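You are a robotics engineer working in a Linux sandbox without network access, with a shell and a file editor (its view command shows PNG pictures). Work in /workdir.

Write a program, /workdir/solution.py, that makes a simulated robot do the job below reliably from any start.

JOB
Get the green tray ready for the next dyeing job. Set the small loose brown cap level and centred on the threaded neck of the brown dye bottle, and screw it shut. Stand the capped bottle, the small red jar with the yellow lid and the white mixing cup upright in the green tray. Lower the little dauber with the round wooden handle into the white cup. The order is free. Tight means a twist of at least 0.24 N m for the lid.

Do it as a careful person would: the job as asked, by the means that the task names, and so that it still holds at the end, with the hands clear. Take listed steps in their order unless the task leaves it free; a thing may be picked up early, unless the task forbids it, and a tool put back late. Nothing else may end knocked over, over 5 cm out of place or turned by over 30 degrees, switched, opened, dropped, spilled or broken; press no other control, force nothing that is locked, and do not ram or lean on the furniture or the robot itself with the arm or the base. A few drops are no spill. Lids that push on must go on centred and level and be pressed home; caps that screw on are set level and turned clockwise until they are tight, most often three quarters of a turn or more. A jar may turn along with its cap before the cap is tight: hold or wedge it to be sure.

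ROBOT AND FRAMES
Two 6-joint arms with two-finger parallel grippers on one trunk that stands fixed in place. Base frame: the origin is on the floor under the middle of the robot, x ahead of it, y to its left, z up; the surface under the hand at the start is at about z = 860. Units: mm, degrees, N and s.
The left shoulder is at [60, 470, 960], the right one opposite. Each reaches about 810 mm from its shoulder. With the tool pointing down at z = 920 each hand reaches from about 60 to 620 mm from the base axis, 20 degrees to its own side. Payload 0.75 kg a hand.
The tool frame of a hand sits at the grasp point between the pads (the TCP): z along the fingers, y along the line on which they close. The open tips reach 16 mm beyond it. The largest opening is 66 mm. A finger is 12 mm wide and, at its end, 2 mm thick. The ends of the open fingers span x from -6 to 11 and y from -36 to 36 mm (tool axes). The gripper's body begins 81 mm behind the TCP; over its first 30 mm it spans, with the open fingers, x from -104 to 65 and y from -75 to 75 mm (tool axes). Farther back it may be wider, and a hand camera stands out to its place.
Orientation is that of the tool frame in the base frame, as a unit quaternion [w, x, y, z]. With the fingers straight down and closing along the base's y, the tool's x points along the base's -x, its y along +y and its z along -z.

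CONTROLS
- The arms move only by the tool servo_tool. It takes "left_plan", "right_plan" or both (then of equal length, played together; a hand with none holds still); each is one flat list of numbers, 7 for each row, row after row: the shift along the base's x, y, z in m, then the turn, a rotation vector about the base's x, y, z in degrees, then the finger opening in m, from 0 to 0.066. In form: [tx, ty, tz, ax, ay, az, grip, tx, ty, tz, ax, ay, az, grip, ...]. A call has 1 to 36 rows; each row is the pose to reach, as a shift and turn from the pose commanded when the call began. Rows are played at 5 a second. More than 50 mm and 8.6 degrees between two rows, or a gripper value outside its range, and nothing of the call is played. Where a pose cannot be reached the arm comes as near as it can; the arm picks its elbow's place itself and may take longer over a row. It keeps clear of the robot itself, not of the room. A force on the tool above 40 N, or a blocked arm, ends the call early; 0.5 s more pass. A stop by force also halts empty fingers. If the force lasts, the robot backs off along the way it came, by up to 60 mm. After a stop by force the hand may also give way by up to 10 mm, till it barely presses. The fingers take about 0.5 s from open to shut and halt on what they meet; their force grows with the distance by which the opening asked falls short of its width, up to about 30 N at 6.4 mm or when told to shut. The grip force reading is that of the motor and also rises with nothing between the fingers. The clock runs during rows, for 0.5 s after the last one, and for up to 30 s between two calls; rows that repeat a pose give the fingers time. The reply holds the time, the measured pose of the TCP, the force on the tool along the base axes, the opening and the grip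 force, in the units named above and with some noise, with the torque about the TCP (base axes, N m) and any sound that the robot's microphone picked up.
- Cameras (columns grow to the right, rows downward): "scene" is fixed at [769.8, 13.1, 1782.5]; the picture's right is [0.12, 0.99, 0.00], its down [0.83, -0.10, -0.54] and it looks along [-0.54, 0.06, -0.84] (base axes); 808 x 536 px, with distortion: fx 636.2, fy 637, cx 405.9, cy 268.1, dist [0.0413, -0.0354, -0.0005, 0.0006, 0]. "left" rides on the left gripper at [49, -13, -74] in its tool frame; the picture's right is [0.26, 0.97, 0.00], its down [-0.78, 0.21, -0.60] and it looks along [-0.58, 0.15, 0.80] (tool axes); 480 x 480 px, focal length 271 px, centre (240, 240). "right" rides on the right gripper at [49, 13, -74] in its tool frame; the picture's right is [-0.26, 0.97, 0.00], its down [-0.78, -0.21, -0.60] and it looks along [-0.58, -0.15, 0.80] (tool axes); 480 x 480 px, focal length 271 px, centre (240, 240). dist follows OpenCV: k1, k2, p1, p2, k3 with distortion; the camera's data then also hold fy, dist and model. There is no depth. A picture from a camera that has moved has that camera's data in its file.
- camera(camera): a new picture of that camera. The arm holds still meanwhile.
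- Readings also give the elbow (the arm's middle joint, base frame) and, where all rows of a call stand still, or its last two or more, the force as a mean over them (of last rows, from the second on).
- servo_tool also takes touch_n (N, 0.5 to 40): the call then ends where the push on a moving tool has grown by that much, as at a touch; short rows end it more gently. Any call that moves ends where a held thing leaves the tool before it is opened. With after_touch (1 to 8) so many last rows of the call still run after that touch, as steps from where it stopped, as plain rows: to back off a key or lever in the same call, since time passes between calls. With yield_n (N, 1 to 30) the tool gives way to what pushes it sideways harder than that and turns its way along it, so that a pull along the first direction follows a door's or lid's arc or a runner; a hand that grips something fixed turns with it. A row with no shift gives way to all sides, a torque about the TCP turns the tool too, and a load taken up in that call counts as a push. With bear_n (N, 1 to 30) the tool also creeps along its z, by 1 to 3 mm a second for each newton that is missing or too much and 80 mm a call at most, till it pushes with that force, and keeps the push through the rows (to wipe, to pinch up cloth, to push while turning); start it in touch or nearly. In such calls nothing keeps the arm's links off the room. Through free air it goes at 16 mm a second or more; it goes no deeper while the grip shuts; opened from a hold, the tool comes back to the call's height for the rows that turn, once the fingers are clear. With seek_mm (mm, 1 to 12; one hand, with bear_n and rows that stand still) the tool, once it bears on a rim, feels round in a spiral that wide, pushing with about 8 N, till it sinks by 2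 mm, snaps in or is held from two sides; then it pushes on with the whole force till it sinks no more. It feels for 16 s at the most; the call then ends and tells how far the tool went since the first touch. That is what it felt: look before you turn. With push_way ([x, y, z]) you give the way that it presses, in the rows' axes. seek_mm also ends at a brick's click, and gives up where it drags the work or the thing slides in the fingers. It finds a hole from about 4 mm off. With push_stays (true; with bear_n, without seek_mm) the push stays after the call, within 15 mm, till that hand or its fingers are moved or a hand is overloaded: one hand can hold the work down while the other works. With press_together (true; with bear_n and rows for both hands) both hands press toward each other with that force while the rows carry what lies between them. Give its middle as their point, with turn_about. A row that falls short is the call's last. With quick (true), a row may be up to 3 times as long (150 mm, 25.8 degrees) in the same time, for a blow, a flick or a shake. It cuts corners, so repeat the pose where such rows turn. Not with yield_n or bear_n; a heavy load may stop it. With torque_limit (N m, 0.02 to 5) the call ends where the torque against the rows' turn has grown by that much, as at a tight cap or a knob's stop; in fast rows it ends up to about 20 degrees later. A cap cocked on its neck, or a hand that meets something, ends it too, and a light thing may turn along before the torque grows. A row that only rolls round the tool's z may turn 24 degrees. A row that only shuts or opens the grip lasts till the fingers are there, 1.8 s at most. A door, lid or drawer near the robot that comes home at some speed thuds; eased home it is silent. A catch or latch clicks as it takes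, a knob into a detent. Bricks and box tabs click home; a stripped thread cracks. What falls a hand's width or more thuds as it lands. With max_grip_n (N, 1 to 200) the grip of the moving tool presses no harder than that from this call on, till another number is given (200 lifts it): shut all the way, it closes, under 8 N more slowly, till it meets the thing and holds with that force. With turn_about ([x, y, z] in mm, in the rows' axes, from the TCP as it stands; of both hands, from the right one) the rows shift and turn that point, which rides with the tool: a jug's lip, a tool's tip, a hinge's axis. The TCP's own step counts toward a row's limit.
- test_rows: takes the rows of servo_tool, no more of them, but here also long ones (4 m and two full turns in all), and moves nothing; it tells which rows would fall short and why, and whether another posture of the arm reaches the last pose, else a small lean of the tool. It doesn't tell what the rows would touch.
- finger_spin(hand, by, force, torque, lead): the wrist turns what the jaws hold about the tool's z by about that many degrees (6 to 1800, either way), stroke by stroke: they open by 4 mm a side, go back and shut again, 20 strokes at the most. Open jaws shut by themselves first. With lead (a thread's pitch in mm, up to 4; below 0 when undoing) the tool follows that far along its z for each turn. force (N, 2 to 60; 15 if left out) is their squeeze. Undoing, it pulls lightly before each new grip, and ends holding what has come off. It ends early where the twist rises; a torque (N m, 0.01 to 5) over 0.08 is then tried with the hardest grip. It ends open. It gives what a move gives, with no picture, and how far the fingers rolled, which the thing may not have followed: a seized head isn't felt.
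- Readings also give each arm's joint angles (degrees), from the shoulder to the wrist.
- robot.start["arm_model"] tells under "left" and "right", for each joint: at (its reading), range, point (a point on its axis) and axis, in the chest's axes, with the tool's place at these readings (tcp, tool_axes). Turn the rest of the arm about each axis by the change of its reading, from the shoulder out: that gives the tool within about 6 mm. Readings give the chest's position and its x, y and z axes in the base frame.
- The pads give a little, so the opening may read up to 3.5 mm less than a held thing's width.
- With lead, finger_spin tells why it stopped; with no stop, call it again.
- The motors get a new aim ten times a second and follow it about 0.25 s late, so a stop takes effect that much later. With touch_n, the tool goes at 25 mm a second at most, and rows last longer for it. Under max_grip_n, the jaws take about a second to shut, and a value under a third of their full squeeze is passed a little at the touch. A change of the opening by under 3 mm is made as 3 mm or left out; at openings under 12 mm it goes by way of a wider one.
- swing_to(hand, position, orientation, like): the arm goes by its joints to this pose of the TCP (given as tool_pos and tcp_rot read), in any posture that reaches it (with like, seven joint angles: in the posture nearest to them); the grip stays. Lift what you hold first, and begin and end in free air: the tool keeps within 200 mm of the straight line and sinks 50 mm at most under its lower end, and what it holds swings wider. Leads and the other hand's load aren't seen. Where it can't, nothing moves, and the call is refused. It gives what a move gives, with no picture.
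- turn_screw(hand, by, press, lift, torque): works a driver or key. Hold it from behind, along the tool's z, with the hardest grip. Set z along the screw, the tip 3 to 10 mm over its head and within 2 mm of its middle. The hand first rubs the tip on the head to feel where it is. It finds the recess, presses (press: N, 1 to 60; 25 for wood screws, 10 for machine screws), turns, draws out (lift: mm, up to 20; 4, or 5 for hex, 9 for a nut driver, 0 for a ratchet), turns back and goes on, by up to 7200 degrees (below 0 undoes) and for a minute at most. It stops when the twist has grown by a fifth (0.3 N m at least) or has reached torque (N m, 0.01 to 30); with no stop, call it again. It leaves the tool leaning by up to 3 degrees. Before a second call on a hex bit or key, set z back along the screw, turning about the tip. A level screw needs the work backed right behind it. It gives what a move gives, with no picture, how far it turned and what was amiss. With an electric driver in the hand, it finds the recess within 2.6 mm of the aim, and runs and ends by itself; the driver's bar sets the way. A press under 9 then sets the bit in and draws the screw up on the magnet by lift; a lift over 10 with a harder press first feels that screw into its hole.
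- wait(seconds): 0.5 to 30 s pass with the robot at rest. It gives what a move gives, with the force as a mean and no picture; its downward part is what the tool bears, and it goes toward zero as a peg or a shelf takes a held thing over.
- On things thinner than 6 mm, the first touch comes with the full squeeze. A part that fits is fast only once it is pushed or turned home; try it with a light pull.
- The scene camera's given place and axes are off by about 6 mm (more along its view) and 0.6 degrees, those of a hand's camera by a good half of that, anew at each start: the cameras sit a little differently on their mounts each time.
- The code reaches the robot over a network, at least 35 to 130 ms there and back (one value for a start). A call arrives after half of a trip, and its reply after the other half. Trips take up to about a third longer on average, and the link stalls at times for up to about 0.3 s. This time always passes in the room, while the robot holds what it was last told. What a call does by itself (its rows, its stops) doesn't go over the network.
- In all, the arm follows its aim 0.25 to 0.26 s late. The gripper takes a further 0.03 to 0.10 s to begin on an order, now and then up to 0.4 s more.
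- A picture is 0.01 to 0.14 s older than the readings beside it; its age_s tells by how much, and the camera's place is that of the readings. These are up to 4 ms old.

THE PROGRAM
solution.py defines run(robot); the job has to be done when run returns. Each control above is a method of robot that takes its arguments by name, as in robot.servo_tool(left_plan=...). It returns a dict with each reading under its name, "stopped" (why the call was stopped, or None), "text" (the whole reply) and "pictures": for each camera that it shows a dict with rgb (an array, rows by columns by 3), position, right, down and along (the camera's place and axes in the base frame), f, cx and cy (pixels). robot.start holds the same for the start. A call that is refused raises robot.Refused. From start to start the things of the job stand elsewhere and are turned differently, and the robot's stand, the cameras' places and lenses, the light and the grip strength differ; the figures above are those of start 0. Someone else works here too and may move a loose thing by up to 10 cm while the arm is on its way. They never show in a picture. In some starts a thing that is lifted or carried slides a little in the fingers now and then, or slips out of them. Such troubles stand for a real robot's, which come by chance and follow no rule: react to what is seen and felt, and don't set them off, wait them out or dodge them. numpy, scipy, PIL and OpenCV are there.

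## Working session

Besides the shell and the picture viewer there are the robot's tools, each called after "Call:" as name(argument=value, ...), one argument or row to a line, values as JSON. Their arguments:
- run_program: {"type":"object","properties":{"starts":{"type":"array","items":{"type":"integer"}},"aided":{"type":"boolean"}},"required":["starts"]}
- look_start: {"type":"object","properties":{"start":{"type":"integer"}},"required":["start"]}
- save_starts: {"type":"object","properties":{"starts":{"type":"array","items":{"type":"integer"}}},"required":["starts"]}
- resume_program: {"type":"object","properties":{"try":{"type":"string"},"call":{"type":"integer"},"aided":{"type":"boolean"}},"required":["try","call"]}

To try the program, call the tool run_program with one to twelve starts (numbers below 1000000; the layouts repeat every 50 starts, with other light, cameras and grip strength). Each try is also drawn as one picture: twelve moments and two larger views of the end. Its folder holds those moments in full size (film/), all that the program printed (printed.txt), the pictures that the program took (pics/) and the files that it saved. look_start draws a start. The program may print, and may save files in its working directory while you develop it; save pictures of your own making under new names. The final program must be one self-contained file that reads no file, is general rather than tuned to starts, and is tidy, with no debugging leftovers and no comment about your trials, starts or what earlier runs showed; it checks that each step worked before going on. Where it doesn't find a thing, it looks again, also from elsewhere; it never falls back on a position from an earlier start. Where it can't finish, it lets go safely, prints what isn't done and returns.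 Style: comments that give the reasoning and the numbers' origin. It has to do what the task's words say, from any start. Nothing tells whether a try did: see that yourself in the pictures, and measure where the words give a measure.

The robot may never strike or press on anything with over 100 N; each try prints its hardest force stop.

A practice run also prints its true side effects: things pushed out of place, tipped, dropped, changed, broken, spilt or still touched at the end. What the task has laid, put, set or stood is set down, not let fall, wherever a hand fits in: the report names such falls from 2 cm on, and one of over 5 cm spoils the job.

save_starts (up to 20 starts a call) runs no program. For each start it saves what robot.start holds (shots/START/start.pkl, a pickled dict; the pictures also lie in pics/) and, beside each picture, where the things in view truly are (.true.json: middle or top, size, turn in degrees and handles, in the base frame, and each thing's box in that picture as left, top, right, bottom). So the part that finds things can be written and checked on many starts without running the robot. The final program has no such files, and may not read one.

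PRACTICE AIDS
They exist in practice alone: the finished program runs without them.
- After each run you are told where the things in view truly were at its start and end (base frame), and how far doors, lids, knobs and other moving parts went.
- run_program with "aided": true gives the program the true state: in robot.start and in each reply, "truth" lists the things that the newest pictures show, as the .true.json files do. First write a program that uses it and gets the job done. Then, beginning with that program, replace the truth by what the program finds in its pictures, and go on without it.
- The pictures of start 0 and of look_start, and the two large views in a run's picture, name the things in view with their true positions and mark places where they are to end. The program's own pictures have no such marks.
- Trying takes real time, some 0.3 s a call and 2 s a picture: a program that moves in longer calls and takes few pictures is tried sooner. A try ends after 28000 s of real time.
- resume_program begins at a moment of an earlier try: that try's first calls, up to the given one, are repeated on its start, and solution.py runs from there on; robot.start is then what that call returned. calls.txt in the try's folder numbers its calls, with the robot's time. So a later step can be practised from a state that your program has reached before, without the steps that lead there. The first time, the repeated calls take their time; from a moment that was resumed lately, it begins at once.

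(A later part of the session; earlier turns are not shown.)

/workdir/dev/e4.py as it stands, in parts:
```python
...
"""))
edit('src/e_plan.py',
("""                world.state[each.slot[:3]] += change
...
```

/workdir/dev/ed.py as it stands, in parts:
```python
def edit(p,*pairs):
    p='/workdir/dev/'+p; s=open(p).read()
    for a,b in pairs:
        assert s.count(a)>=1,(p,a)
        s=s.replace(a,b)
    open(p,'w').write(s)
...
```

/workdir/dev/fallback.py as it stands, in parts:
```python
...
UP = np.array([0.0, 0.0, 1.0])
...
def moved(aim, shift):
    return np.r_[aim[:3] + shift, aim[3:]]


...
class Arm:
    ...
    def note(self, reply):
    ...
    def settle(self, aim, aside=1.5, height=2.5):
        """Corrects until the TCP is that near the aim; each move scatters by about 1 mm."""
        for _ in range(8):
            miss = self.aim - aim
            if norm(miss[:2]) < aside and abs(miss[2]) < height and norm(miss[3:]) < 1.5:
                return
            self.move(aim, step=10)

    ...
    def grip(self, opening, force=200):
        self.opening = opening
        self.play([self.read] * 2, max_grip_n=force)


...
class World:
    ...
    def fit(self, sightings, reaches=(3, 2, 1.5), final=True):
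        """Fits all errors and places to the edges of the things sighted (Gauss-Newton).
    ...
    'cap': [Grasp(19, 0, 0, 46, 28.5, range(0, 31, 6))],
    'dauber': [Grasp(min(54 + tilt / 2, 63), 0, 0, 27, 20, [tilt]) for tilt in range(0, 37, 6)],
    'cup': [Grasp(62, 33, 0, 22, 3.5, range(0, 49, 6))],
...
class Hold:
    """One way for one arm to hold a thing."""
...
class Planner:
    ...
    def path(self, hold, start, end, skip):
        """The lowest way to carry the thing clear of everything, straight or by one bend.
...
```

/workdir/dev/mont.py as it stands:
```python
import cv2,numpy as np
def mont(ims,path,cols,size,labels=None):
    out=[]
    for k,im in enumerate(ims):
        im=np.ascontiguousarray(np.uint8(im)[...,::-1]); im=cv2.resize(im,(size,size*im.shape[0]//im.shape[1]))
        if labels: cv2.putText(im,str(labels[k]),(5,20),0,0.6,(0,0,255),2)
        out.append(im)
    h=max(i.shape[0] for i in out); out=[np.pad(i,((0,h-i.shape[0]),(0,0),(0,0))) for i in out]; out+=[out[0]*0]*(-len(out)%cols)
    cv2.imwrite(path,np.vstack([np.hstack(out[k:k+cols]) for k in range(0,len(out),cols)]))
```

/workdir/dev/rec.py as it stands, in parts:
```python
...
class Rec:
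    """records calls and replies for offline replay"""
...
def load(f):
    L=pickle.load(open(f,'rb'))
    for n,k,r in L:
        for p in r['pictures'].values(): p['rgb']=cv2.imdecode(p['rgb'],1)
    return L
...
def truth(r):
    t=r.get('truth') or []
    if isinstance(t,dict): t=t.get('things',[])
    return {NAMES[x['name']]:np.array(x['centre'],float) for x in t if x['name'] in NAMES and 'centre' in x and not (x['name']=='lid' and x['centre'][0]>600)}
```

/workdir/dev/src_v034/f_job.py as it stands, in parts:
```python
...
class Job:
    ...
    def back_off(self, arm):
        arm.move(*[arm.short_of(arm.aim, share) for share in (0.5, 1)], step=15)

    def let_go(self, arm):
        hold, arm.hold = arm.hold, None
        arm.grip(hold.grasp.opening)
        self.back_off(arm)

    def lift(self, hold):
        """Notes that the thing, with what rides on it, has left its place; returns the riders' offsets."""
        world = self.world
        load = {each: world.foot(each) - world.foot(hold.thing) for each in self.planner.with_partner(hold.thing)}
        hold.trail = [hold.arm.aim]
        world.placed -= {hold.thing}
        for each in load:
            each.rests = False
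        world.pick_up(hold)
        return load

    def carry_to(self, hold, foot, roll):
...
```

View /workdir/dev/v.png

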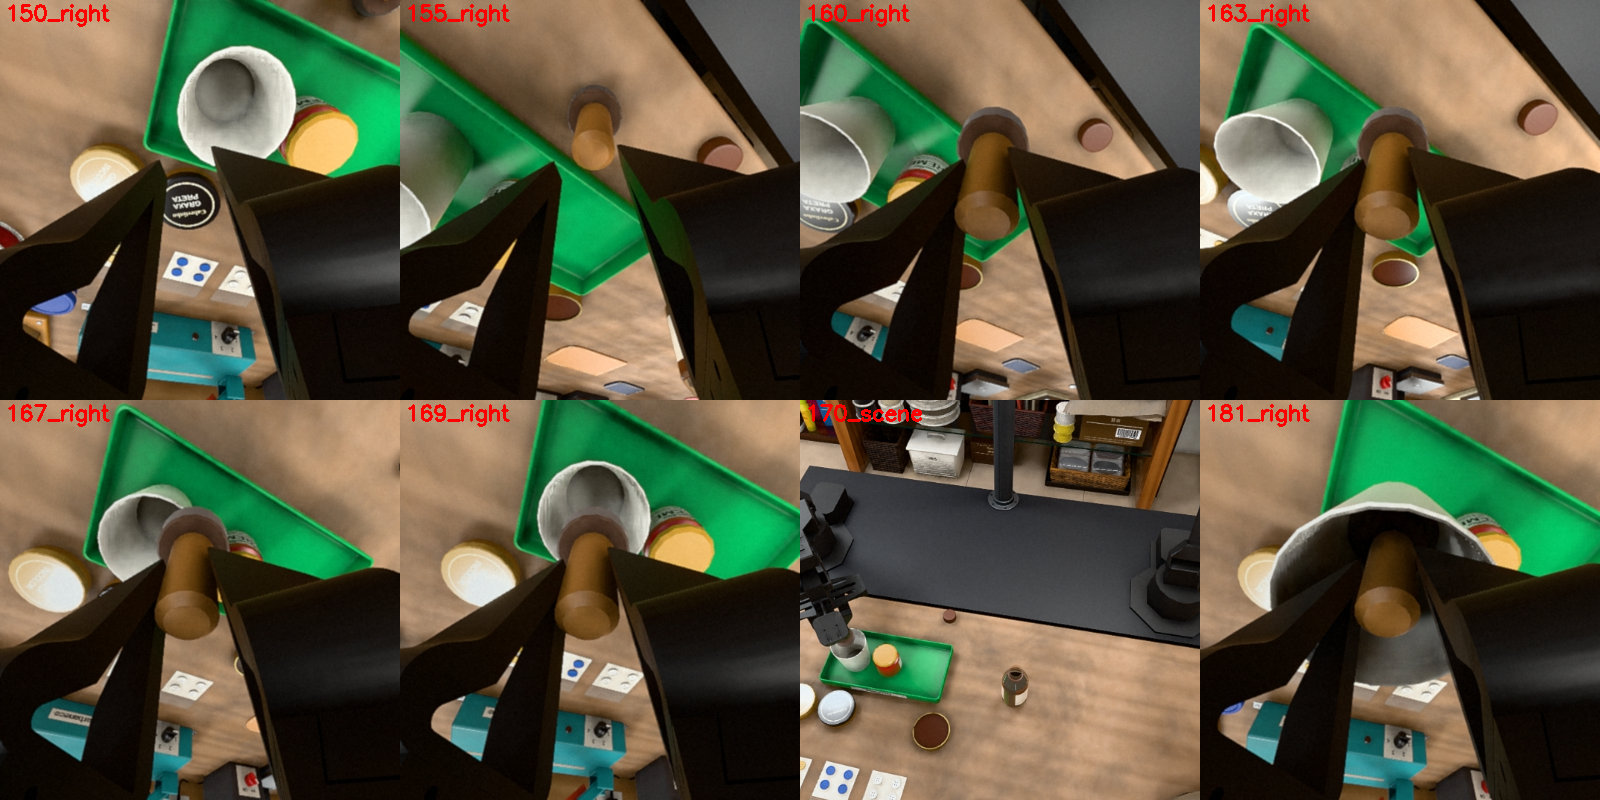

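```bash
cd /workdir && cat > solution.py <<'E'
import numpy as np
def show(tag,r):
    print(tag,{k:r.get(k) for k in ('time_s','right_tool_pos','right_tcp_rot','right_ft_force','right_width','right_grasp_force','right_joint angles','stopped')})
    for t in r.get('truth',[]):
        if t['name'] in('mixing cup','polish dauber'): print('   ',{k:v for k,v in t.items() if k not in('box',)})
def run(robot):
    show('start',robot.start); print(robot.start.get('text'))
    show('cam',robot.camera(camera='right')); robot.camera(camera='scene')
    r=robot.servo_tool(right_plan=[0,0,0,0,0,0,0.027]*2,max_grip_n=200); show('open',r); print(r['text'])
    show('cam',robot.camera(camera='right')); robot.camera(camera='scene')
    r=robot.servo_tool(right_plan=[0,0,0.015,0,0,0,0.027,0,0,0.03,0,0,0,0.027]); show('up',r)
    show('cam',robot.camera(camera='right'))
E
```

```text
(no output)
```

Call:
resume_program(
  try="037_start36",
  call=154,
  aided=true,
)

```text
start 36: the program ran to its end; ended at 272 s after 7 calls; force stops 0; side effects: dye cup is still touched; picture: runs/038_start36/film.png
truly, at the start (base frame, mm): leather dye bottle middle [389.0, 130.0, 924.0], turned -108.0 degrees; finished work tray top [369.0, -150.0, 863.0], turned 90.0 degrees; shoe cream jar middle [506.0, 125.0, 890.0], turned -23.0 degrees; mixing cup middle [264.0, -379.0, 898.0], turned 67.0 degrees; polish dauber middle [265.0, -146.0, 895.0], turned 124.0 degrees; finished work tray middle [369.0, -150.0, 872.0], turned 90.0 degrees; polish tin middle [484.0, -305.0, 872.0], turned -25.0 degrees; polish tin middle [484.0, -220.0, 872.0], turned -61.0 degrees; dusty shoe middle [551.0, 570.0, 902.0], turned -86.0 degrees; lid middle [224.0, -50.0, 868.0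], turned 90.0 degrees
truly, at the end (base frame, mm): leather dye bottle middle [389.0, 130.0, 924.0], turned -108.0 degrees; finished work tray top [369.0, -150.0, 863.0], turned 90.0 degrees; shoe cream jar middle [371.0, -147.0, 894.0], turned -71.0 degrees; mixing cup middle [367.0, -225.0, 915.0], turned 88.0 degrees; polish dauber middle [367.0, -225.0, 916.0], turned 105.0 degrees; finished work tray middle [369.0, -150.0, 872.0], turned 90.0 degrees; polish tin middle [484.0, -220.0, 872.0], turned -61.0 degrees; polish tin middle [484.0, -305.0, 872.0], turned -25.0 degrees; lid middle [224.0, -50.0, 868.0], turned 90.0 degrees; open polish tin middle [494.0, -20.0, 867.0], turned -90.0 degrees; button pack middle [634.0, -270.0, 863.0], turned -91.0 degrees; button pack middle [634.0, -175.0, 863.0], turned -92.0 degrees; button pack middle [634.0, -80.0, 863.0], turned -91.0 degrees; lid middle [684.0, -355.0, 906.0], turned -90.0 degrees; rivet tub middle [684.0, -355.0, 884.0], turned -90.0 degrees; ribbon reel middle [644.0, -450.0, 875.0], turned -90.0 degrees
truly, parts that move: brush drawer slides from 0 (shut) to 336 (open) mm: 0 at the start, 0 to 0 on the way, 0 at the end; foil stamper ram slides from 0 (shut) to 40 (open) mm: 0 at the start, 0 to 0 on the way, 0 at the end; heel tip drawer slides from 0 (shut) to 336 (open) mm: 0 at the start, 0 to 0 on the way, 0 at the end
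ame': 'polish dauber', 'centre': [370.0, -222.0, 903.0], 'size': [38.0, 38.0, 70.0], 'yaw': 105.0, 'tilt': 0, 'foot_top_z': [868.0, 938.0]}
time_s: 270.3
left_tool_pos: [295.9, 465.4, 1132.2]
left_tcp_rot: [-0.007, 0.029, 1.0, -0.01]
left_ft_force: [-0.3, 0.2, 0.2]
left_mean force: [0.23, 0.11, -0.05]
left_moment: [0.02, 0.0, -0.02]
left_width: 65.7
left_grasp_force: 0.1
left_joint angles: [0.1, -21.1, 0.0, 97.5, 1.2, 104.5, -2.9]
left_elbow: [8.2, 469.9, 1261.0]
right_tool_pos: [373.1, -230.2, 920.0]
right_tcp_rot: [-0.012, -0.361, 0.932, -0.024]
right_ft_force: [-2.3, -1.4, 7.7]
right_mean force: [-2.97, -1.89, 7.96]
right_moment: [-0.07, 0.08, -0.05]
right_width: 23.0
right_grasp_force: 0.1
right_joint angles: [38.6, 13.3, 0.0, 100.1, -2.4, 68.9, -2.9]
right_elbow: [158.8, -391.0, 1238.0]
right joints allow a turn about the tool's z of: [170.0, -170.0]
chest position: [-0.1, 0.0, 960.0]
chest axes: [[1.0, 0.0, 0.0001], [0.0, 1.0, -0.0001], [-0.0001, 0.0001, 1.0]]
cam {'time_s': None, 'right_tool_pos': None, 'right_tcp_rot': None, 'right_ft_force': None, 'right_width': None, 'right_grasp_force': None, 'right_joint angles': None, 'stopped': None}
    {'name': 'mixing cup', 'centre': [369.0, -223.0, 902.0], 'size': [72.0, 70.0, 75.0], 'yaw': 88.0, 'tilt': 0, 'foot_top_z': [864.0, 939.0]}
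    {'name': 'polish dauber', 'centre': [370.0, -222.0, 903.0], 'size': [38.0, 38.0, 70.0], 'yaw': 105.0, 'tilt': 0, 'foot_top_z': [868.0, 938.0]}
up {'time_s': 271.5, 'right_tool_pos': [371.4, -232.0, 933.3], 'right_tcp_rot': [-0.032, -0.36, 0.932, -0.031], 'right_ft_force': [-0.5, -0.1, -6.8], 'right_width': 23.9, 'right_grasp_force': 0.1, 'right_joint angles': [38.5, 13.3, 0.0, 97.3, -2.4, 73.9, -3.0], 'stopped': None}
    {'name': 'mixing cup', 'centre': [367.0, -225.0, 914.0], 'size': [72.0, 70.0, 75.0], 'yaw': 88.0, 'tilt': 1, 'foot_top_z': [876.0, 953.0]}
    {'name': 'polish dauber', 'centre': [367.0, -225.0, 916.0], 'size': [38.0, 38.0, 70.0], 'yaw': 105.0, 'tilt': 1, 'foot_top_z': [880.0, 951.0]}
cam {'time_s': None, 'right_tool_pos': None, 'right_tcp_rot': None, 'right_ft_force': None, 'right_width': None, 'right_grasp_force': None, 'right_joint angles': None, 'stopped': None}
    {'name': 'mixing cup', 'centre': [367.0, -225.0, 915.0], 'size': [72.0, 70.0, 75.0], 'yaw': 88.0, 'tilt': 1, 'foot_top_z': [876.0, 953.0]}
    {'name': 'polish dauber', 'centre': [367.0, -225.0, 916.0], 'size': [38.0, 38.0, 70.0], 'yaw': 105.0, 'tilt': 1, 'foot_top_z': [881.0, 951.0]}
```

```bash
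cd /workdir && head -40 runs/038_start36/printed.txt | cut -c1-420; ls runs/038_start36/pics; sed -n 715,805p dev/fallback.py
```

```text
start {'time_s': 264.3, 'right_tool_pos': [372.7, -230.4, 919.9], 'right_tcp_rot': [-0.013, -0.361, 0.932, -0.025], 'right_ft_force': [-4.1, -2.8, 8.7], 'right_width': 19.2, 'right_grasp_force': 33.4, 'right_joint angles': [38.6, 13.2, 0.0, 100.2, -2.4, 68.9, -2.9], 'stopped': None}
    {'name': 'mixing cup', 'centre': [369.0, -222.0, 901.0], 'size': [72.0, 70.0, 75.0], 'yaw': 88.0, 'tilt': 0, 'foot_top_z': [864.0, 939.0]}
    {'name': 'polish dauber', 'centre': [370.0, -222.0, 903.0], 'size': [38.0, 38.0, 70.0], 'yaw': 105.0, 'tilt': 0, 'foot_top_z': [868.0, 938.0]}
time_s: 264.3
left_tool_pos: [295.9, 465.4, 1132.2]
left_tcp_rot: [-0.007, 0.029, 1.0, -0.01]
left_ft_force: [0.3, 0.6, 0.3]
left_moment: [0.02, 0.01, 0.0]
left_width: 65.7
left_grasp_force: 0.1
left_joint angles: [0.1, -21.1, 0.0, 97.5, 1.2, 104.5, -2.9]
left_elbow: [8.2, 469.9, 1261.0]
right_tool_pos: [372.7, -230.4, 919.9]
right_tcp_rot: [-0.013, -0.361, 0.932, -0.025]
right_ft_force: [-4.1, -2.8, 8.7]
right_moment: [0.12, -0.12, 0.0]
right_width: 19.2
right_grasp_force: 33.4
right_joint angles: [38.6, 13.2, 0.0, 100.2, -2.4, 68.9, -2.9]
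right_elbow: [158.8, -391.0, 1238.0]
right joints allow a turn about the tool's z of: [170.0, -170.0]
chest position: [-0.2, 0.0, 960.0]
chest axes: [[1.0, 0.0, 0.0002], [0.0, 1.0, -0.0001], [-0.0002, 0.0001, 1.0]]
cam {'time_s': None, 'right_tool_pos': None, 'right_tcp_rot': None, 'right_ft_force': None, 'right_width': None, 'right_grasp_force': None, 'right_joint angles': None, 'stopped': None}
    {'name': 'mixing cup', 'centre': [369.0, -222.0, 901.0], 'size': [72.0, 70.0, 75.0], 'yaw': 88.0, 'tilt': 0, 'foot_top_z': [864.0, 939.0]}
    {'name': 'polish dauber', 'centre': [370.0, -222.0, 903.0], 'size': [38.0, 38.0, 70.0], 'yaw': 105.0, 'tilt': 0, 'foot_top_z': [868.0, 938.0]}
open {'time_s': 270.3, 'right_tool_pos': [373.1, -230.2, 920.0], 'right_tcp_rot': [-0.012, -0.361, 0.932, -0.024], 'right_ft_force': [-2.3, -1.4, 7.7], 'right_width': 23.0, 'right_grasp_force': 0.1, 'right_joint angles': [38.6, 13.3, 0.0, 100.1, -2.4, 68.9, -2.9], 'stopped': None}
    {'name': 'mixing cup', 'centre': [369.0, -223.0, 902.0], 'size': [72.0, 70.0, 75.0], 'yaw': 88.0, 'tilt': 0, 'foot_top_z': [864.0, 939.0]}
    {'name': 'polish dauber', 'centre': [370.0, -222.0, 903.0], 'size': [38.0, 38.0, 70.0], 'yaw': 105.0, 'tilt': 0, 'foot_top_z': [868.0, 938.0]}
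time_s: 270.3
left_tool_pos: [295.9, 465.4, 1132.2]
left_tcp_rot: [-0.007, 0.029, 1.0, -0.01]
left_ft_force: [-0.3, 0.2, 0.2]
left_mean force: [0.23, 0.11, -0.05]
left_moment: [0.02, 0.0, -0.02]
left_width: 65.7
left_grasp_force: 0.1
left_joint angles: [0.1, -21.1, 0.0, 97.5, 1.2, 104.5, -2.9]
left_elbow: [8.2, 469.9, 1261.0]
right_tool_pos: [373.1, -230.2, 920.0]
183_right.json
183_right.png
184_scene.json
184_scene.png
186_right.json
186_right.png
187_scene.json
187_scene.png
189_right.json
189_right.png
        self.forget()

    def forget(self):
        """Drops all that pictures have told, so that no mistake is handed on."""
        things = [self.tray, *self.loose, self.neck, *self.fingers.values()]
        spread = np.r_[self.HAND, self.HAND, self.SCENE, np.full(6 * len(things), 0.25)]
        self.state, self.covariance = np.zeros(len(spread)), np.diag(spread ** 2)
        self.prior = self.state.copy()   # the state before the pictures now being fitted
        self.room = None                 # for each cell of the map, the distance to clutter
        self.front = 290.0               # x of the bench's front edge: at most this, till it is seen
        for thing in things:
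            thing.rests = False

    # Where things are.

    def place(self, thing):
        values = self.state[thing.slot]
        return values if lies(values) else values[:3]

    def foot(self, thing):
        return self.state[thing.slot[:3]]

    def corners(self, thing, view=None):
        return carry(self.pose(thing, view), thing.corners)

    def pose(self, thing, view=None, values=None):
        pose = nudge(self.state[thing.slot] if values is None else values)
        return pose if thing.mount is None else view.tool @ thing.mount @ pose

    def assume(self, thing, values, spread):
        """Forgets where a thing was and takes these values, give or take spread."""
        self.state[thing.slot] = self.prior[thing.slot] = values
        self.covariance[thing.slot] = self.covariance[:, thing.slot] = 0
        self.covariance[thing.slot, thing.slot] = np.maximum(spread, 0.01) ** 2

    def put(self, thing, place, spread=5.0):
        """Notes where a thing rests. Height and lean are certain unless it has fallen or rides on the thread."""
        rise, lean = 3 * (lies(place) or place[2] > BENCH + 100), 5 * lies(place)
        self.assume(thing, in_full(place), [spread, spread, rise, lean, lean, spread / 2 * (thing is self.tray)])
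        thing.rests, thing.mount = True, None

    def resting(self):
        return [thing for thing in self.loose if thing.rests]

    def missing(self):
        return [thing for thing in self.loose if not thing.rests]

    def over_tray(self, places, margin=0.0):
        local = carry(inv(self.pose(self.tray)), places)[..., :2]
        return np.all(abs(local) < TRAY_INSIDE + margin, -1)

    def on_floor(self, place):
        """The point of the bench or of the tray's floor under a place."""
        return np.r_[place[:2], BENCH + TRAY_FLOOR * self.over_tray(np.r_[place[:2], BENCH])]

    def host(self, thing):
        """What the dauber goes into, or the cap onto."""
        return {self.dauber: self.cup, self.cap: self.bottle}.get(thing)

    def seat(self, thing):
        host = self.host(thing)
        return np.r_[carry(self.pose(host), UP * (CAP_SHUT if thing is self.cap else CUP_FLOOR)), self.place(host)[3:]]

    def seated(self, thing, place=None):
        host = self.host(thing)
        if host is None or not host.rests or place is None and not thing.rests:
            return False
        return norm((self.place(thing) if place is None else place)[:3] - self.seat(thing)[:3]) < 30

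    def fallen(self):
        return [thing for thing in self.resting() if lies(self.place(thing)) and not self.seated(thing)]

    def berths(self):
        """Three places along the tray, from right to left; they leave room for the fingers."""
        pose = self.pose(self.tray)
        return [carry(pose, np.array([0, np.sign(pose[1, 1]) * along, TRAY_FLOOR])) for along in (-76, 2, 80)]

    def undone(self):
        """The things that are not yet as the job wants them, in the order that leaves the hands most room.

        While one is still outside, the others count only in a berth: elsewhere they would bar its way.
        """
        vessels = [self.jar, self.cup, self.bottle]
        done = [thing for thing in vessels if thing in self.placed and thing.rests
                and not lies(self.place(thing)) and self.over_tray(self.foot(thing), -18)]
        if done != vessels:
            done = [thing for thing in done if norm(self.berths() - self.foot(thing), axis=1).min() < 20]
        done += filter(self.seated, [self.dauber, self.cap] if self.tight else [self.dauber])
        return [thing for thing in (self.jar, self.cup, self.dauber, self.cap, self.bottle) if thing not in done]

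    def parts(self, thing, place):
```

```bash
cd /workdir && cat dev/replay.py | head -40; cat dev/rec.py; cat > dev/t50.py <<'E'
from replay import *
import glob
from scipy.spatial.transform import Rotation as R
np.set_printoptions(precision=1,suppress=True,linewidth=200)
for f in sorted(glob.glob('/workdir/runs/03[3-6]_start*/log.pkl')):
    try: L=pickle.load(open(f,'rb'))
    except Exception as e: continue
    last={}; t0=0
    for i,(n,k,r) in enumerate(L):
        if n!='servo_tool': continue
        s='left' if 'left_plan' in k else 'right'; P=np.reshape(k[s+'_plan'],(-1,7)); o=P[-1,6]*1000
        if last.get(s,(1,))[0]==0 and o>0:
            w=r[s+'_width']; q=r[s+'_tcp_rot']; z=R.from_quat(np.roll(q,-1)).as_matrix()[:,2]
            if abs(o-27)<.1 or w<o-1.2: print(f.split('/')[3],i,s,'held',last[s][1],'asked',round(o),'got',w,'dt %.1f'%(r['time_s']-t0),'z',r[s+'_tool_pos'][2],'tilt %.0f'%np.degrees(np.arccos(-z[2])))
        last[s]=(o,r[s+'_width']); t0=r['time_s']
E
dev/py t50.py
```

```text
import sys; sys.path.insert(0,'/workdir/dev/src'); sys.path.insert(0,'/workdir/dev')
import os; os.environ['OPENBLAS_NUM_THREADS']='1'
from rec import *
from mont import mont
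class End(BaseException): pass
class Replay:
    class Refused(Exception): pass
    def __init__(s,f,upto=10**9): s.L=load(f if f.endswith('pkl') else f'/workdir/runs/{f}/log.pkl'); s.start=s.L[0][2]; s.log=s.L[:1]; s.upto=upto
    def __getattr__(s,n):
        def f(**k):
            i=len(s.log)
            if i>=min(len(s.L),s.upto+1) or s.L[i][0]!=n: raise End(i,n)
            s.log.append(s.L[i]); return s.L[i][2]
        return f
if __name__=='__main__':
    import f_job as M, tracer
    os.chdir('/tmp'); r=Replay(sys.argv[1]); tracer.instrument(M,r)
    try: M.run(r)
    except (End,M.Trouble) as e: print('END',e)
    print(open('/tmp/log.txt').read())
import pickle,cv2,numpy as np
class Rec:
    """records calls and replies for offline replay"""
    def __init__(s,robot): s.r=robot; s.start=robot.start; s.Refused=robot.Refused; s.log=[('start',{},robot.start)]; s.last=robot.start
    def __getattr__(s,n):
        def f(**k):
            r=getattr(s.r,n)(**k); s.log.append((n,k,r)); s.last=r; return r
        return f
    def save(s):
        out=[]
        for n,k,r in s.log:
            r=dict(r); r['pictures']={c:{**p,'rgb':cv2.imencode('.png',p['rgb'])[1]} for c,p in (r.get('pictures') or {}).items()}; out.append((n,k,r))
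        pickle.dump(out,open('log.pkl','wb'))
def load(f):
    L=pickle.load(open(f,'rb'))
    for n,k,r in L:
        for p in r['pictures'].values(): p['rgb']=cv2.imdecode(p['rgb'],1)
    return L
NAMES={'leather dye bottle':'bottle','finished work tray':'tray','shoe cream jar':'jar','mixing cup':'cup','polish dauber':'dauber','lid':'cap'}
def truth(r):
    t=r.get('truth') or []
    if isinstance(t,dict): t=t.get('things',[])
    return {NAMES[x['name']]:np.array(x['centre'],float) for x in t if x['name'] in NAMES and 'centre' in x and not (x['name']=='lid' and x['centre'][0]>600)}
033_start50 149 right held 19.2 asked 27 got 27.2 dt 2.0 z 924.2 tilt 1
033_start51 123 right held 19.3 asked 27 got 27.2 dt 1.1 z 927.1 tilt 4
033_start52 143 right held 19.2 asked 27 got 25.9 dt 1.0 z 922.4 tilt 1
033_start53 163 right held 20.2 asked 27 got 27.4 dt 1.6 z 927.3 tilt 7
033_start54 112 right held 20.3 asked 27 got 26.2 dt 2.0 z 922.9 tilt 2
033_start62 85 right held 19.2 asked 27 got 23.9 dt 1.1 z 923.7 tilt 3
033_start67 122 right held 19.2 asked 27 got 26.4 dt 1.0 z 933.4 tilt 25
033_start69 159 right held 20.4 asked 27 got 26.4 dt 2.0 z 924.0 tilt 1
034_start112 83 right held 19.3 asked 27 got 23.5 dt 1.3 z 924.1 tilt 3
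034_start130 115 right held 19.4 asked 27 got 27.4 dt 1.3 z 948.1 tilt 1
034_start56 184 right held 20.1 asked 27 got 25.1 dt 1.4 z 921.7 tilt 3
034_start57 156 right held 19.4 asked 27 got 27.8 dt 1.9 z 930.8 tilt 12
035_start103 157 right held 20.3 asked 27 got 27.3 dt 2.1 z 927.3 tilt 6
035_start104 115 right held 19.9 asked 27 got 26.9 dt 2.0 z 924.2 tilt 2
035_start117 148 right held 19.3 asked 27 got 27.0 dt 1.5 z 933.2 tilt 25
035_start119 157 right held 20.5 asked 27 got 27.1 dt 1.6 z 923.8 tilt 1
035_start121 81 right held 19.4 asked 27 got 26.6 dt 2.1 z 922.8 tilt 1
035_start55 121 right held 19.2 asked 27 got 26.9 dt 1.3 z 932.1 tilt 25
035_start58 187 right held 20.5 asked 27 got 26.5 dt 1.9 z 923.0 tilt 2
035_start59 149 right held 20.4 asked 27 got 24.8 dt 1.4 z 923.4 tilt 3
036_start60 125 right held 20.6 asked 27 got 24.8 dt 1.8 z 927.3 tilt 5
036_start61 149 right held 20.5 asked 27 got 26.0 dt 1.2 z 922.5 tilt 2
036_start63 152 right held 19.2 asked 27 got 24.4 dt 1.1 z 921.4 tilt 1
036_start64 126 right held 20.0 asked 27 got 26.2 dt 2.0 z 929.0 tilt 18
036_start65 123 right held 20.2 asked 27 got 27.0 dt 1.8 z 927.4 tilt 1
036_start66 113 right held 19.2 asked 27 got 26.2 dt 1.1 z 923.4 tilt 2
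036_start68 83 right held 19.8 asked 27 got 24.7 dt 1.0 z 923.8 tilt 4
036_start70 157 right held 20.4 asked 27 got 25.9 dt 2.0 z 922.6 tilt 1
```

```bash
cd /workdir && grep -h "TROUBLE.*do not hold" runs/0[2-3]*_start*/log.txt | sed 's/.*TROUBLE//' | sort | uniq -c; grep -l "do not hold the dauber" runs/0[2-3]*_start*/log.txt; cat > solution.py <<'E'
import numpy as np
def T(robot):
    return [(t['name'][-3:],t['centre'],t['tilt']) for t in robot.camera(camera='right').get('truth',[]) if t['name'] in('mixing cup','polish dauber')]
def run(robot):
    for k in range(6):
        t=robot.wait(seconds=0.5)['time_s']
        r=robot.servo_tool(right_plan=[0,0,0,0,0,0,0.027]*2,max_grip_n=200); w=robot.wait(seconds=1)
        print(k,'z',r['right_tool_pos'][2],'w',r['right_width'],w['right_width'],'dt %.1f'%(r['time_s']-t),T(robot))
        robot.servo_tool(right_plan=[0,0,0,0,0,0,0]*2,max_grip_n=200)
        robot.servo_tool(right_plan=[0,0,0.003,0,0,0,0]*2)
E
```

```text
      1  in feel_load the fingers are 30 mm apart: they do not hold the bottle
      1  in feel_load the fingers are 35 mm apart: they do not hold the bottle
      1  in feel_load the fingers are 6 mm apart: they do not hold the cup
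```

Call:
resume_program(
  try="037_start36",
  call=154,
  aided=true,
)

```text
start 36: the program ran to its end; ended at 311 s after 36 calls; force stops 0; side effects: polish dauber is still touched; picture: runs/039_start36/film.png
truly, at the start (base frame, mm): leather dye bottle middle [389.0, 130.0, 924.0], turned -108.0 degrees; finished work tray top [369.0, -150.0, 863.0], turned 90.0 degrees; shoe cream jar middle [506.0, 125.0, 890.0], turned -23.0 degrees; mixing cup middle [264.0, -379.0, 898.0], turned 67.0 degrees; polish dauber middle [265.0, -146.0, 895.0], turned 124.0 degrees; finished work tray middle [369.0, -150.0, 872.0], turned 90.0 degrees; polish tin middle [484.0, -305.0, 872.0], turned -25.0 degrees; polish tin middle [484.0, -220.0, 872.0], turned -61.0 degrees; dusty shoe middle [551.0, 570.0, 902.0], turned -86.0 degrees; lid middle [224.0, -50.0, 868.0], turned 90.0 degrees
truly, at the end (base frame, mm): leather dye bottle middle [389.0, 130.0, 924.0], turned -108.0 degrees; shoe cream jar middle [371.0, -147.0, 894.0], turned -71.0 degrees; mixing cup middle [369.0, -225.0, 902.0], turned 91.0 degrees; polish dauber middle [363.0, -227.0, 905.0], turned 106.0 degrees; finished work tray middle [369.0, -150.0, 872.0], turned 90.0 degrees; polish tin middle [484.0, -220.0, 872.0], turned -61.0 degrees; polish tin middle [484.0, -305.0, 872.0], turned -25.0 degrees; lid middle [224.0, -50.0, 868.0], turned 90.0 degrees; open polish tin middle [494.0, -20.0, 867.0], turned -90.0 degrees; button pack middle [634.0, -270.0, 863.0], turned -91.0 degrees; button pack middle [634.0, -175.0, 863.0], turned -92.0 degrees; button pack middle [634.0, -80.0, 863.0], turned -91.0 degrees; lid middle [684.0, -355.0, 906.0], turned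 -90.0 degrees; rivet tub middle [684.0, -355.0, 884.0], turned -90.0 degrees; ribbon reel middle [644.0, -450.0, 875.0], turned -90.0 degrees; dusty shoe middle [551.0, 570.0, 902.0], turned -86.0 degrees
0 z 920.0 w 23.0 23.1 dt 4.8 [('cup', [369.0, -223.0, 902.0], 0), ('ber', [370.0, -222.0, 903.0], 0)]
1 z 920.3 w 22.7 22.7 dt 5.8 [('cup', [369.0, -223.0, 902.0], 0), ('ber', [369.0, -224.0, 903.0], 0)]
2 z 920.2 w 23.8 23.9 dt 1.2 [('cup', [369.0, -224.0, 902.0], 0), ('ber', [369.0, -224.0, 903.0], 0)]
3 z 920.8 w 23.2 23.7 dt 2.0 [('cup', [369.0, -224.0, 902.0], 0), ('ber', [367.0, -225.0, 903.0], 0)]
4 z 922.3 w 24.4 24.9 dt 1.2 [('cup', [369.0, -224.0, 902.0], 0), ('ber', [365.0, -226.0, 903.0], 0)]
5 z 924.8 w 27.2 27.2 dt 1.0 [('cup', [369.0, -225.0, 902.0], 0), ('ber', [363.0, -225.0, 903.0], 0)]
```

```bash
cd /workdir && grep -h "TROUBLE" runs/0[2-3]*_start*/log.txt | sed 's/.*TROUBLE//' | sort | uniq -c | sort -rn | head -30; grep -h "Looking again" runs/0[2-3]*_start*/printed.txt | sort | uniq -c | sort -rn | head -30
```

```text
     25  in follow the left arm refused a move: row 2 steps farther than a row can; nothing moved
     24  in next_step no hand has room to go on
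     23  in survey the dauber is not found
     11  in look the cup is not seen where it should be
      6  in look the jar is not seen where it should be
      4  in look the bottle is not seen where it should be
      3  in follow the right arm did not arrive: stopped in row 4 (right hand): the held thing left the tool; the commanded pose is now the measured one
      2  in survey the tray is not seen by both hands
      2  in seat the cap is not seen where it should be
      2  in look the dauber is not seen where it should be
      2  in look the cap is not seen where it should be
      2  in follow the right arm did not arrive: stopped in row 7 (right hand): the held thing left the tool; the commanded pose is now the measured one
      2  in follow the right arm did not arrive: stopped in row 6 (right hand): the held thing left the tool; the commanded pose is now the measured one
      2  in follow the right arm did not arrive: stopped in row 5 (right hand): the held thing left the tool; the commanded pose is now the measured one
      2  in follow the left arm did not arrive: stopped in row 6 (left hand): the held thing left the tool; the commanded pose is now the measured one
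      2  in check the tray is not seen where it should be
      1  in survey the cap is not found
      1  in settle the right arm did not arrive: stopped in row 4 (right hand): the force on the tool passed its limit at 40 N (the readings are from after the stop); the commanded pose is now the measured one
      1  in settle the right arm did not arrive: stopped in row 3 (right hand): the force on the tool passed its limit at 40 N (the readings are from after the stop); the commanded pose is now the measured one
      1  in follow the right arm did not arrive: stopped in row 9 (right hand): the held thing left the tool; the commanded pose is now the measured one
      1  in follow the right arm did not arrive: stopped in row 4 (right hand): the force on the tool passed its limit at 40 N (the readings are from after the stop); the commanded pose is now the measured one
      1  in follow the right arm did not arrive: stopped in row 3 (right hand): the force on the tool passed its limit at 40 N (the readings are from after the stop); the commanded pose is now the measured one
      1  in follow the right arm did not arrive: stopped in row 10 (right hand): the held thing left the tool; the commanded pose is now the measured one
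      1  in follow the left arm did not arrive: stopped in row 7 (left hand): the held thing left the tool; the commanded pose is now the measured one
      1  in follow the left arm did not arrive: left hand out of reach, approached as far as the arm can: row 27 (row 27: the arm can't take that pose from this posture; short by 19.0 mm and 6.0 degrees)
      1  in feel_load the fingers are 6 mm apart: they do not hold the cup
      1  in feel_load the fingers are 35 mm apart: they do not hold the bottle
      1  in feel_load the fingers are 30 mm apart: they do not hold the bottle
      1  in check the tray is no longer where it was
     25 Looking again: the left arm refused a move: row 2 steps farther than a row can; nothing moved.
     24 Looking again: the dauber is not found.
     24 Looking again: no hand has room to go on.
     11 Looking again: the right hand's pictures do not fit the tray.
      8 Looking again: the cup is not seen where it should be.
      5 Looking again: the jar is not seen where it should be.
      5 Looking again: the bottle is not seen where it should be.
      3 Looking again: the right arm did not arrive: stopped in row 4 (right hand): the held thing left the tool; the commanded pose is now the measured one.
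      3 Looking again: the dauber is not seen where it should be.
      2 Looking again: the tray is not seen where it should be.
      2 Looking again: the tray is not seen by both hands.
      2 Looking again: the right arm did not arrive: stopped in row 7 (right hand): the held thing left the tool; the commanded pose is now the measured one.
      2 Looking again: the right arm did not arrive: stopped in row 6 (right hand): the held thing left the tool; the commanded pose is now the measured one.
      2 Looking again: the right arm did not arrive: stopped in row 5 (right hand): the held thing left the tool; the commanded pose is now the measured one.
      2 Looking again: the left arm did not arrive: stopped in row 6 (left hand): the held thing left the tool; the commanded pose is now the measured one.
      2 Looking again: the cap is not seen where it should be.
      1 Looking again: the right arm did not arrive: stopped in row 9 (right hand): the held thing left the tool; the commanded pose is now the measured one.
      1 Looking again: the right arm did not arrive: stopped in row 4 (right hand): the force on the tool passed its limit at 40 N (the readings are from after the stop); the commanded pose is now the measured one.
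      1 Looking again: the right arm did not arrive: stopped in row 3 (right hand): the force on the tool passed its limit at 40 N (the readings are from after the stop); the commanded pose is now the measured one.
      1 Looking again: the right arm did not arrive: stopped in row 10 (right hand): the held thing left the tool; the commanded pose is now the measured one.
      1 Looking again: the left arm did not arrive: stopped in row 7 (left hand): the held thing left the tool; the commanded pose is now the measured one.
      1 Looking again: the left arm did not arrive: left hand out of reach, approached as far as the arm can: row 27 (row 27: the arm can't take that pose from this posture; short by 19.0 mm and 6.0 degrees).
      1 Looking again: the fingers are 35 mm apart: they do not hold the bottle.
      1 Looking again: the fingers are 30 mm apart: they do not hold the bottle.
      1 Looking again: the cap is not found.
```

```bash
cd /workdir && cp -r dev/src dev/src_v037 && cat dev/ed.py && python3 - <<'E'
import re
p='/workdir/dev/src/f_job.py'; s=open(p).read()
old='''    def let_go(self, arm):
        hold, arm.hold = arm.hold, None
        arm.grip(hold.grasp.opening)
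        self.back_off(arm)
'''
new='''    def let_go(self, arm):
        """Opens the fingers and backs off.

        Where the cup's wall stops them from opening round the dauber, they would
        wedge in the cup and lift it. They taper, so a few mm higher they fit.
        """
        hold, arm.hold = arm.hold, None
        arm.grip(hold.grasp.opening)
        for _ in range(4):
            if hold.thing is not self.world.dauber or arm.width > arm.opening - 1.2:    # the reading's noise
                break
            arm.grip(0)
            arm.settle(moved(arm.aim, 4 * UP), aside=2.5, height=1.5)
            arm.grip(hold.grasp.opening)
        self.back_off(arm)
'''
assert old in s; open(p,'w').write(s.replace(old,new))
E
ls shots | tr '\n' ' '; cat > solution.py <<'E'
import sys; sys.path.insert(0,'/workdir/dev'); sys.path.insert(0,'/workdir/dev/src')
from rec import *
import f_job as M
def T(robot):
    return [(t['name'][-3:],t['centre'],t['tilt']) for t in robot.camera(camera='right').get('truth',[]) if t['name'] in('mixing cup','polish dauber')]
def run(robot):
    now=robot.start; robot=Rec(robot); robot.start=pickle.load(open('/workdir/shots/36/start.pkl','rb'))
    J=M.Job(robot)
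    for a in J.arms: a.note(now); a.sent=a.read[:3,:3]
    a=J.arms[1]; a.opening=0; a.hold=M.Hold(a,J.world.dauber,0)
    J.let_go(a)
    for n,k,r in robot.log[1:]: print(r['time_s'],r['right_tool_pos'],r['right_width'],truth(r))
    print(T(robot))
E
```

```text
def edit(p,*pairs):
    p='/workdir/dev/'+p; s=open(p).read()
    for a,b in pairs:
        assert s.count(a)>=1,(p,a)
        s=s.replace(a,b)
    open(p,'w').write(s)
def span(p,a,b,new):
    p='/workdir/dev/'+p; s=open(p).read(); i=s.index(a); j=s.index(b,i) if b else len(s)
    open(p,'w').write(s[:i]+new+s[j:])
0 1 10 11 12 13 14 15 16 17 18 19 2 3 4 5 6 7 8 9 
```

Call:
save_starts(
  starts=[36],
)

```text
shots/36: start.pkl, pics/000_scene.true.json, pics/000_right.true.json, pics/000_left.true.json
```

Call:
resume_program(
  try="037_start36",
  call=154,
  aided=true,
)

```text
start 36: the program ran to its end; ended at 282 s after 10 calls; force stops 0; side effects: none; picture: runs/041_start36/film.png
truly, at the start (base frame, mm): leather dye bottle middle [389.0, 130.0, 924.0], turned -108.0 degrees; finished work tray top [369.0, -150.0, 863.0], turned 90.0 degrees; shoe cream jar middle [506.0, 125.0, 890.0], turned -23.0 degrees; mixing cup middle [264.0, -379.0, 898.0], turned 67.0 degrees; polish dauber middle [265.0, -146.0, 895.0], turned 124.0 degrees; finished work tray middle [369.0, -150.0, 872.0], turned 90.0 degrees; polish tin middle [484.0, -305.0, 872.0], turned -25.0 degrees; polish tin middle [484.0, -220.0, 872.0], turned -61.0 degrees; dusty shoe middle [551.0, 570.0, 902.0], turned -86.0 degrees; lid middle [224.0, -50.0, 868.0], turned 90.0 degrees
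truly, at the end (base frame, mm): leather dye bottle middle [389.0, 130.0, 924.0], turned -108.0 degrees; finished work tray top [369.0, -150.0, 863.0], turned 90.0 degrees; shoe cream jar middle [371.0, -147.0, 894.0], turned -71.0 degrees; mixing cup middle [369.0, -223.0, 902.0], turned 89.0 degrees; polish dauber middle [369.0, -222.0, 903.0], turned 105.0 degrees; finished work tray middle [369.0, -150.0, 872.0], turned 90.0 degrees; polish tin middle [484.0, -220.0, 872.0], turned -61.0 degrees; polish tin middle [484.0, -305.0, 872.0], turned -25.0 degrees; lid middle [224.0, -50.0, 868.0], turned 90.0 degrees; open polish tin middle [494.0, -20.0, 867.0], turned -90.0 degrees; button pack middle [634.0, -175.0, 863.0], turned -92.0 degrees; button pack middle [634.0, -270.0, 863.0], turned -91.0 degrees; button pack middle [634.0, -80.0, 863.0], turned -91.0 degrees; lid middle [684.0, -355.0, 906.0], turned -90.0 degrees; dusty shoe middle [551.0, 570.0, 902.0], turned -86.0 degrees; rivet tub middle [684.0, -355.0, 884.0], turned -90.0 degrees
270.1 [373.0, -230.2, 920.0] 23.0 {'bottle': array([389., 130., 924.]), 'jar': array([ 371., -147.,  894.]), 'cup': array([ 369., -223.,  902.]), 'dauber': array([ 370., -222.,  903.]), 'tray': array([ 369., -150.,  872.]), 'cap': array([224., -50., 868.])}
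271.3 [373.0, -230.1, 919.8] 19.2 {'bottle': array([389., 130., 924.]), 'jar': array([ 371., -147.,  894.]), 'cup': array([ 369., -222.,  902.]), 'dauber': array([ 370., -222.,  903.]), 'tray': array([ 369., -150.,  872.]), 'cap': array([224., -50., 868.])}
272.8 [373.0, -231.2, 919.8] 19.2 {'bottle': array([389., 130., 924.]), 'jar': array([ 371., -147.,  894.]), 'cup': array([ 369., -222.,  902.]), 'dauber': array([ 370., -223.,  903.]), 'tray': array([ 369., -150.,  872.]), 'cap': array([224., -50., 868.])}
274.1 [371.8, -231.9, 920.3] 19.2 {'bottle': array([389., 130., 924.]), 'jar': array([ 371., -147.,  894.]), 'cup': array([ 369., -223.,  902.]), 'dauber': array([ 368., -224.,  903.]), 'tray': array([ 369., -150.,  872.]), 'cap': array([224., -50., 868.])}
275.5 [372.1, -231.1, 920.3] 19.2 {'bottle': array([389., 130., 924.]), 'jar': array([ 371., -147.,  894.]), 'cup': array([ 369., -223.,  902.]), 'dauber': array([ 368., -223.,  904.]), 'tray': array([ 369., -150.,  872.]), 'cap': array([224., -50., 868.])}
276.9 [373.3, -229.8, 921.4] 19.2 {'bottle': array([389., 130., 924.]), 'jar': array([ 371., -147.,  894.]), 'cup': array([ 369., -223.,  902.]), 'dauber': array([ 370., -222.,  905.]), 'tray': array([ 369., -150.,  872.]), 'cap': array([224., -50., 868.])}
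278.3 [372.7, -230.3, 923.9] 19.2 {'bottle': array([389., 130., 924.]), 'jar': array([ 371., -147.,  894.]), 'cup': array([ 369., -223.,  902.]), 'dauber': array([ 369., -222.,  907.]), 'tray': array([ 369., -150.,  872.]), 'cap': array([224., -50., 868.])}
279.3 [372.9, -230.1, 924.2] 27.2 {'bottle': array([389., 130., 924.]), 'jar': array([ 371., -147.,  894.]), 'cup': array([ 369., -223.,  902.]), 'dauber': array([ 369., -222.,  903.]), 'tray': array([ 369., -150.,  872.]), 'cap': array([224., -50., 868.])}
282.1 [376.2, -222.5, 1019.9] 27.2 {'bottle': array([389., 130., 924.]), 'jar': array([ 371., -147.,  894.]), 'cup': array([ 369., -223.,  902.]), 'dauber': array([ 369., -222.,  903.]), 'tray': array([ 369., -150.,  872.]), 'cap': array([224., -50., 868.])}
[('cup', [369.0, -223.0, 902.0], 0), ('ber', [369.0, -222.0, 903.0], 0)]
```

```bash
cd /workdir && python3 - <<'E'
import sys; sys.path.insert(0,'/workdir/dev')
from ed import *
edit('src/e_plan.py',("min(54 + tilt / 2, 63)","min(57 + tilt / 3, 63)"))
E
dev/py lint.py; python3 dev/build.py dev/fallback.py; bash dev/stub.sh; cat dev/mode.txt; cat dev/tracer.py; cat dev/show.sh
```

```text
attr? set() name? set()
unused set() long []
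1806 lines
{}
"""development wrapper: logs to log.txt"""
import sys,os,time,traceback
import numpy as np
from rec import *
np.set_printoptions(precision=1,suppress=True,linewidth=200)
def instrument(M,robot):
    f=open('log.txt','w')
    def log(*a): print('[%d]'%(len(robot.log)-1),*a,file=f,flush=True)
    M.log=log
    def wrap(cls,name,after):
        old=getattr(cls,name)
        def new(self,*a,**k):
            try: r=old(self,*a,**k)
            except M.Trouble as t: log('TROUBLE in',name,t); raise
            after(self,r,*a,**k); return r
        setattr(cls,name,new)
    def true(n):
        for _,_,r in robot.log[::-1]:
            t=truth(r)
            if n in t: return t[n]
    M.true=true
    SC=[]; wrap(M.World,'rate',lambda W,r,*a:SC.append(r[0]))
    wrap(M.World,'choose',lambda W,r,th,*a:(log('find',th.name,th.rests,W.place(th),true(th.name),np.round(sorted(SC)[::-1][:2],2).tolist()),SC.clear()))
    wrap(M.Arm,'settle',lambda a,r,aim,**k:log('  settle',a.side,aim,'miss',a.aim-aim,'F',a.force))
    wrap(M.Arm,'grip',lambda a,r,*x,**k:log('  grip',a.side,x,a.width,a.aim))
    wrap(M.Job,'look',lambda J,r,arm,th=None,**k:log('  look',th and (th.name,J.world.place(th),true(th.name))))
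    wrap(M.World,'find_load',lambda W,r,v,h:log('  load',h.thing.name,round(h.score,2),W.state[h.thing.slot][:5]))
    wrap(M.Arm,'twist',lambda a,r,d,*x,**k:log('  roll',round(r),a.aim,true('cap'),'M',a.moment.round(2).tolist(),'F',a.force,a.stopped and a.stopped[:50]))
    wrap(M.Arm,'lower',lambda a,r,aim,**k:log('  lower',a.aim-aim,'F',a.force,true(a.hold.thing.name)))
    for c,n in((M.Arm,'follow'),(M.Job,'check'),(M.Job,'feel_load'),(M.Job,'survey'),(M.Job,'tighten'),(M.Job,'seat')): wrap(c,n,lambda *a,**k:0)
    def neck(J,r,v,*a):
        im=cv2.resize(v.rgb.astype(np.uint8),None,fx=3,fy=3,interpolation=cv2.INTER_CUBIC); W=J.world; P=[]
        for th in (W.neck,W.cap):
            pts=v.outline(th.parts,W.pose(th,v))[0]; P+=list(v.pixels(pts))
        for p in P: cv2.circle(im,tuple(np.int32(np.round((p+.5)*3-.5))),1,(0,255,0),-1)
        c=np.int32(np.mean(P,0)*3).clip(240,1200); cv2.imwrite('neck%d.png'%(len(robot.log)-1),im[c[1]-240:c[1]+240,c[0]-240:c[0]+240,::-1])
    wrap(M.Job,'find_neck',neck)
    wrap(M.Job,'find_neck',lambda J,r,*a:log('  neck',np.round(r,2).tolist(),'cap',np.round(J.world.state[J.world.cap.slot],2).tolist(),true('bottle')))
    wrap(M.Planner,'next_step',lambda J,s:log('STEP',(s.turner.arm.side,s.roll) if isinstance(s,M.Capping) else s and (s.hold.thing.name,s.hold.arm.side,s.hold.tilt,s.rolls,s.place,round(s.cost),s.path[0][2])))
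    LOADS=M.LOADS=[]; oldfl=M.World.find_load
    def fl(W,v,h):
        LOADS.append(dict(call=len(robot.log)-1,thing=h.thing.name,side=h.arm.side,tilt=h.tilt,hand=int(np.sign(h.mount[1,3])) or 1,state=W.state.copy(),cov=W.covariance.copy())); return oldfl(W,v,h)
    M.World.find_load=fl
    old=M.World.sight
    def sight(W,v,th,values=None,half=7.0):
        s=old(W,v,th,values,half)
        if values is None and s.share>0: M.SIGHTS.append((len(robot.log)-1,v.name,th.name,round(float(s.score),2),round(float(s.share),2)))
        return s
    M.SIGHTS=[]; M.World.sight=sight
    return log
#!/bin/bash
# show.sh RUN pattern starts...
r=$1; p=$2; shift; shift
for s in "$@"; do echo "== $s"; grep -E "$p" /workdir/runs/${r}_start$s/log.txt | sed 's/array//g; s/np.float64//g; s/  */ /g' | cut -c1-${W:-190}; done
```

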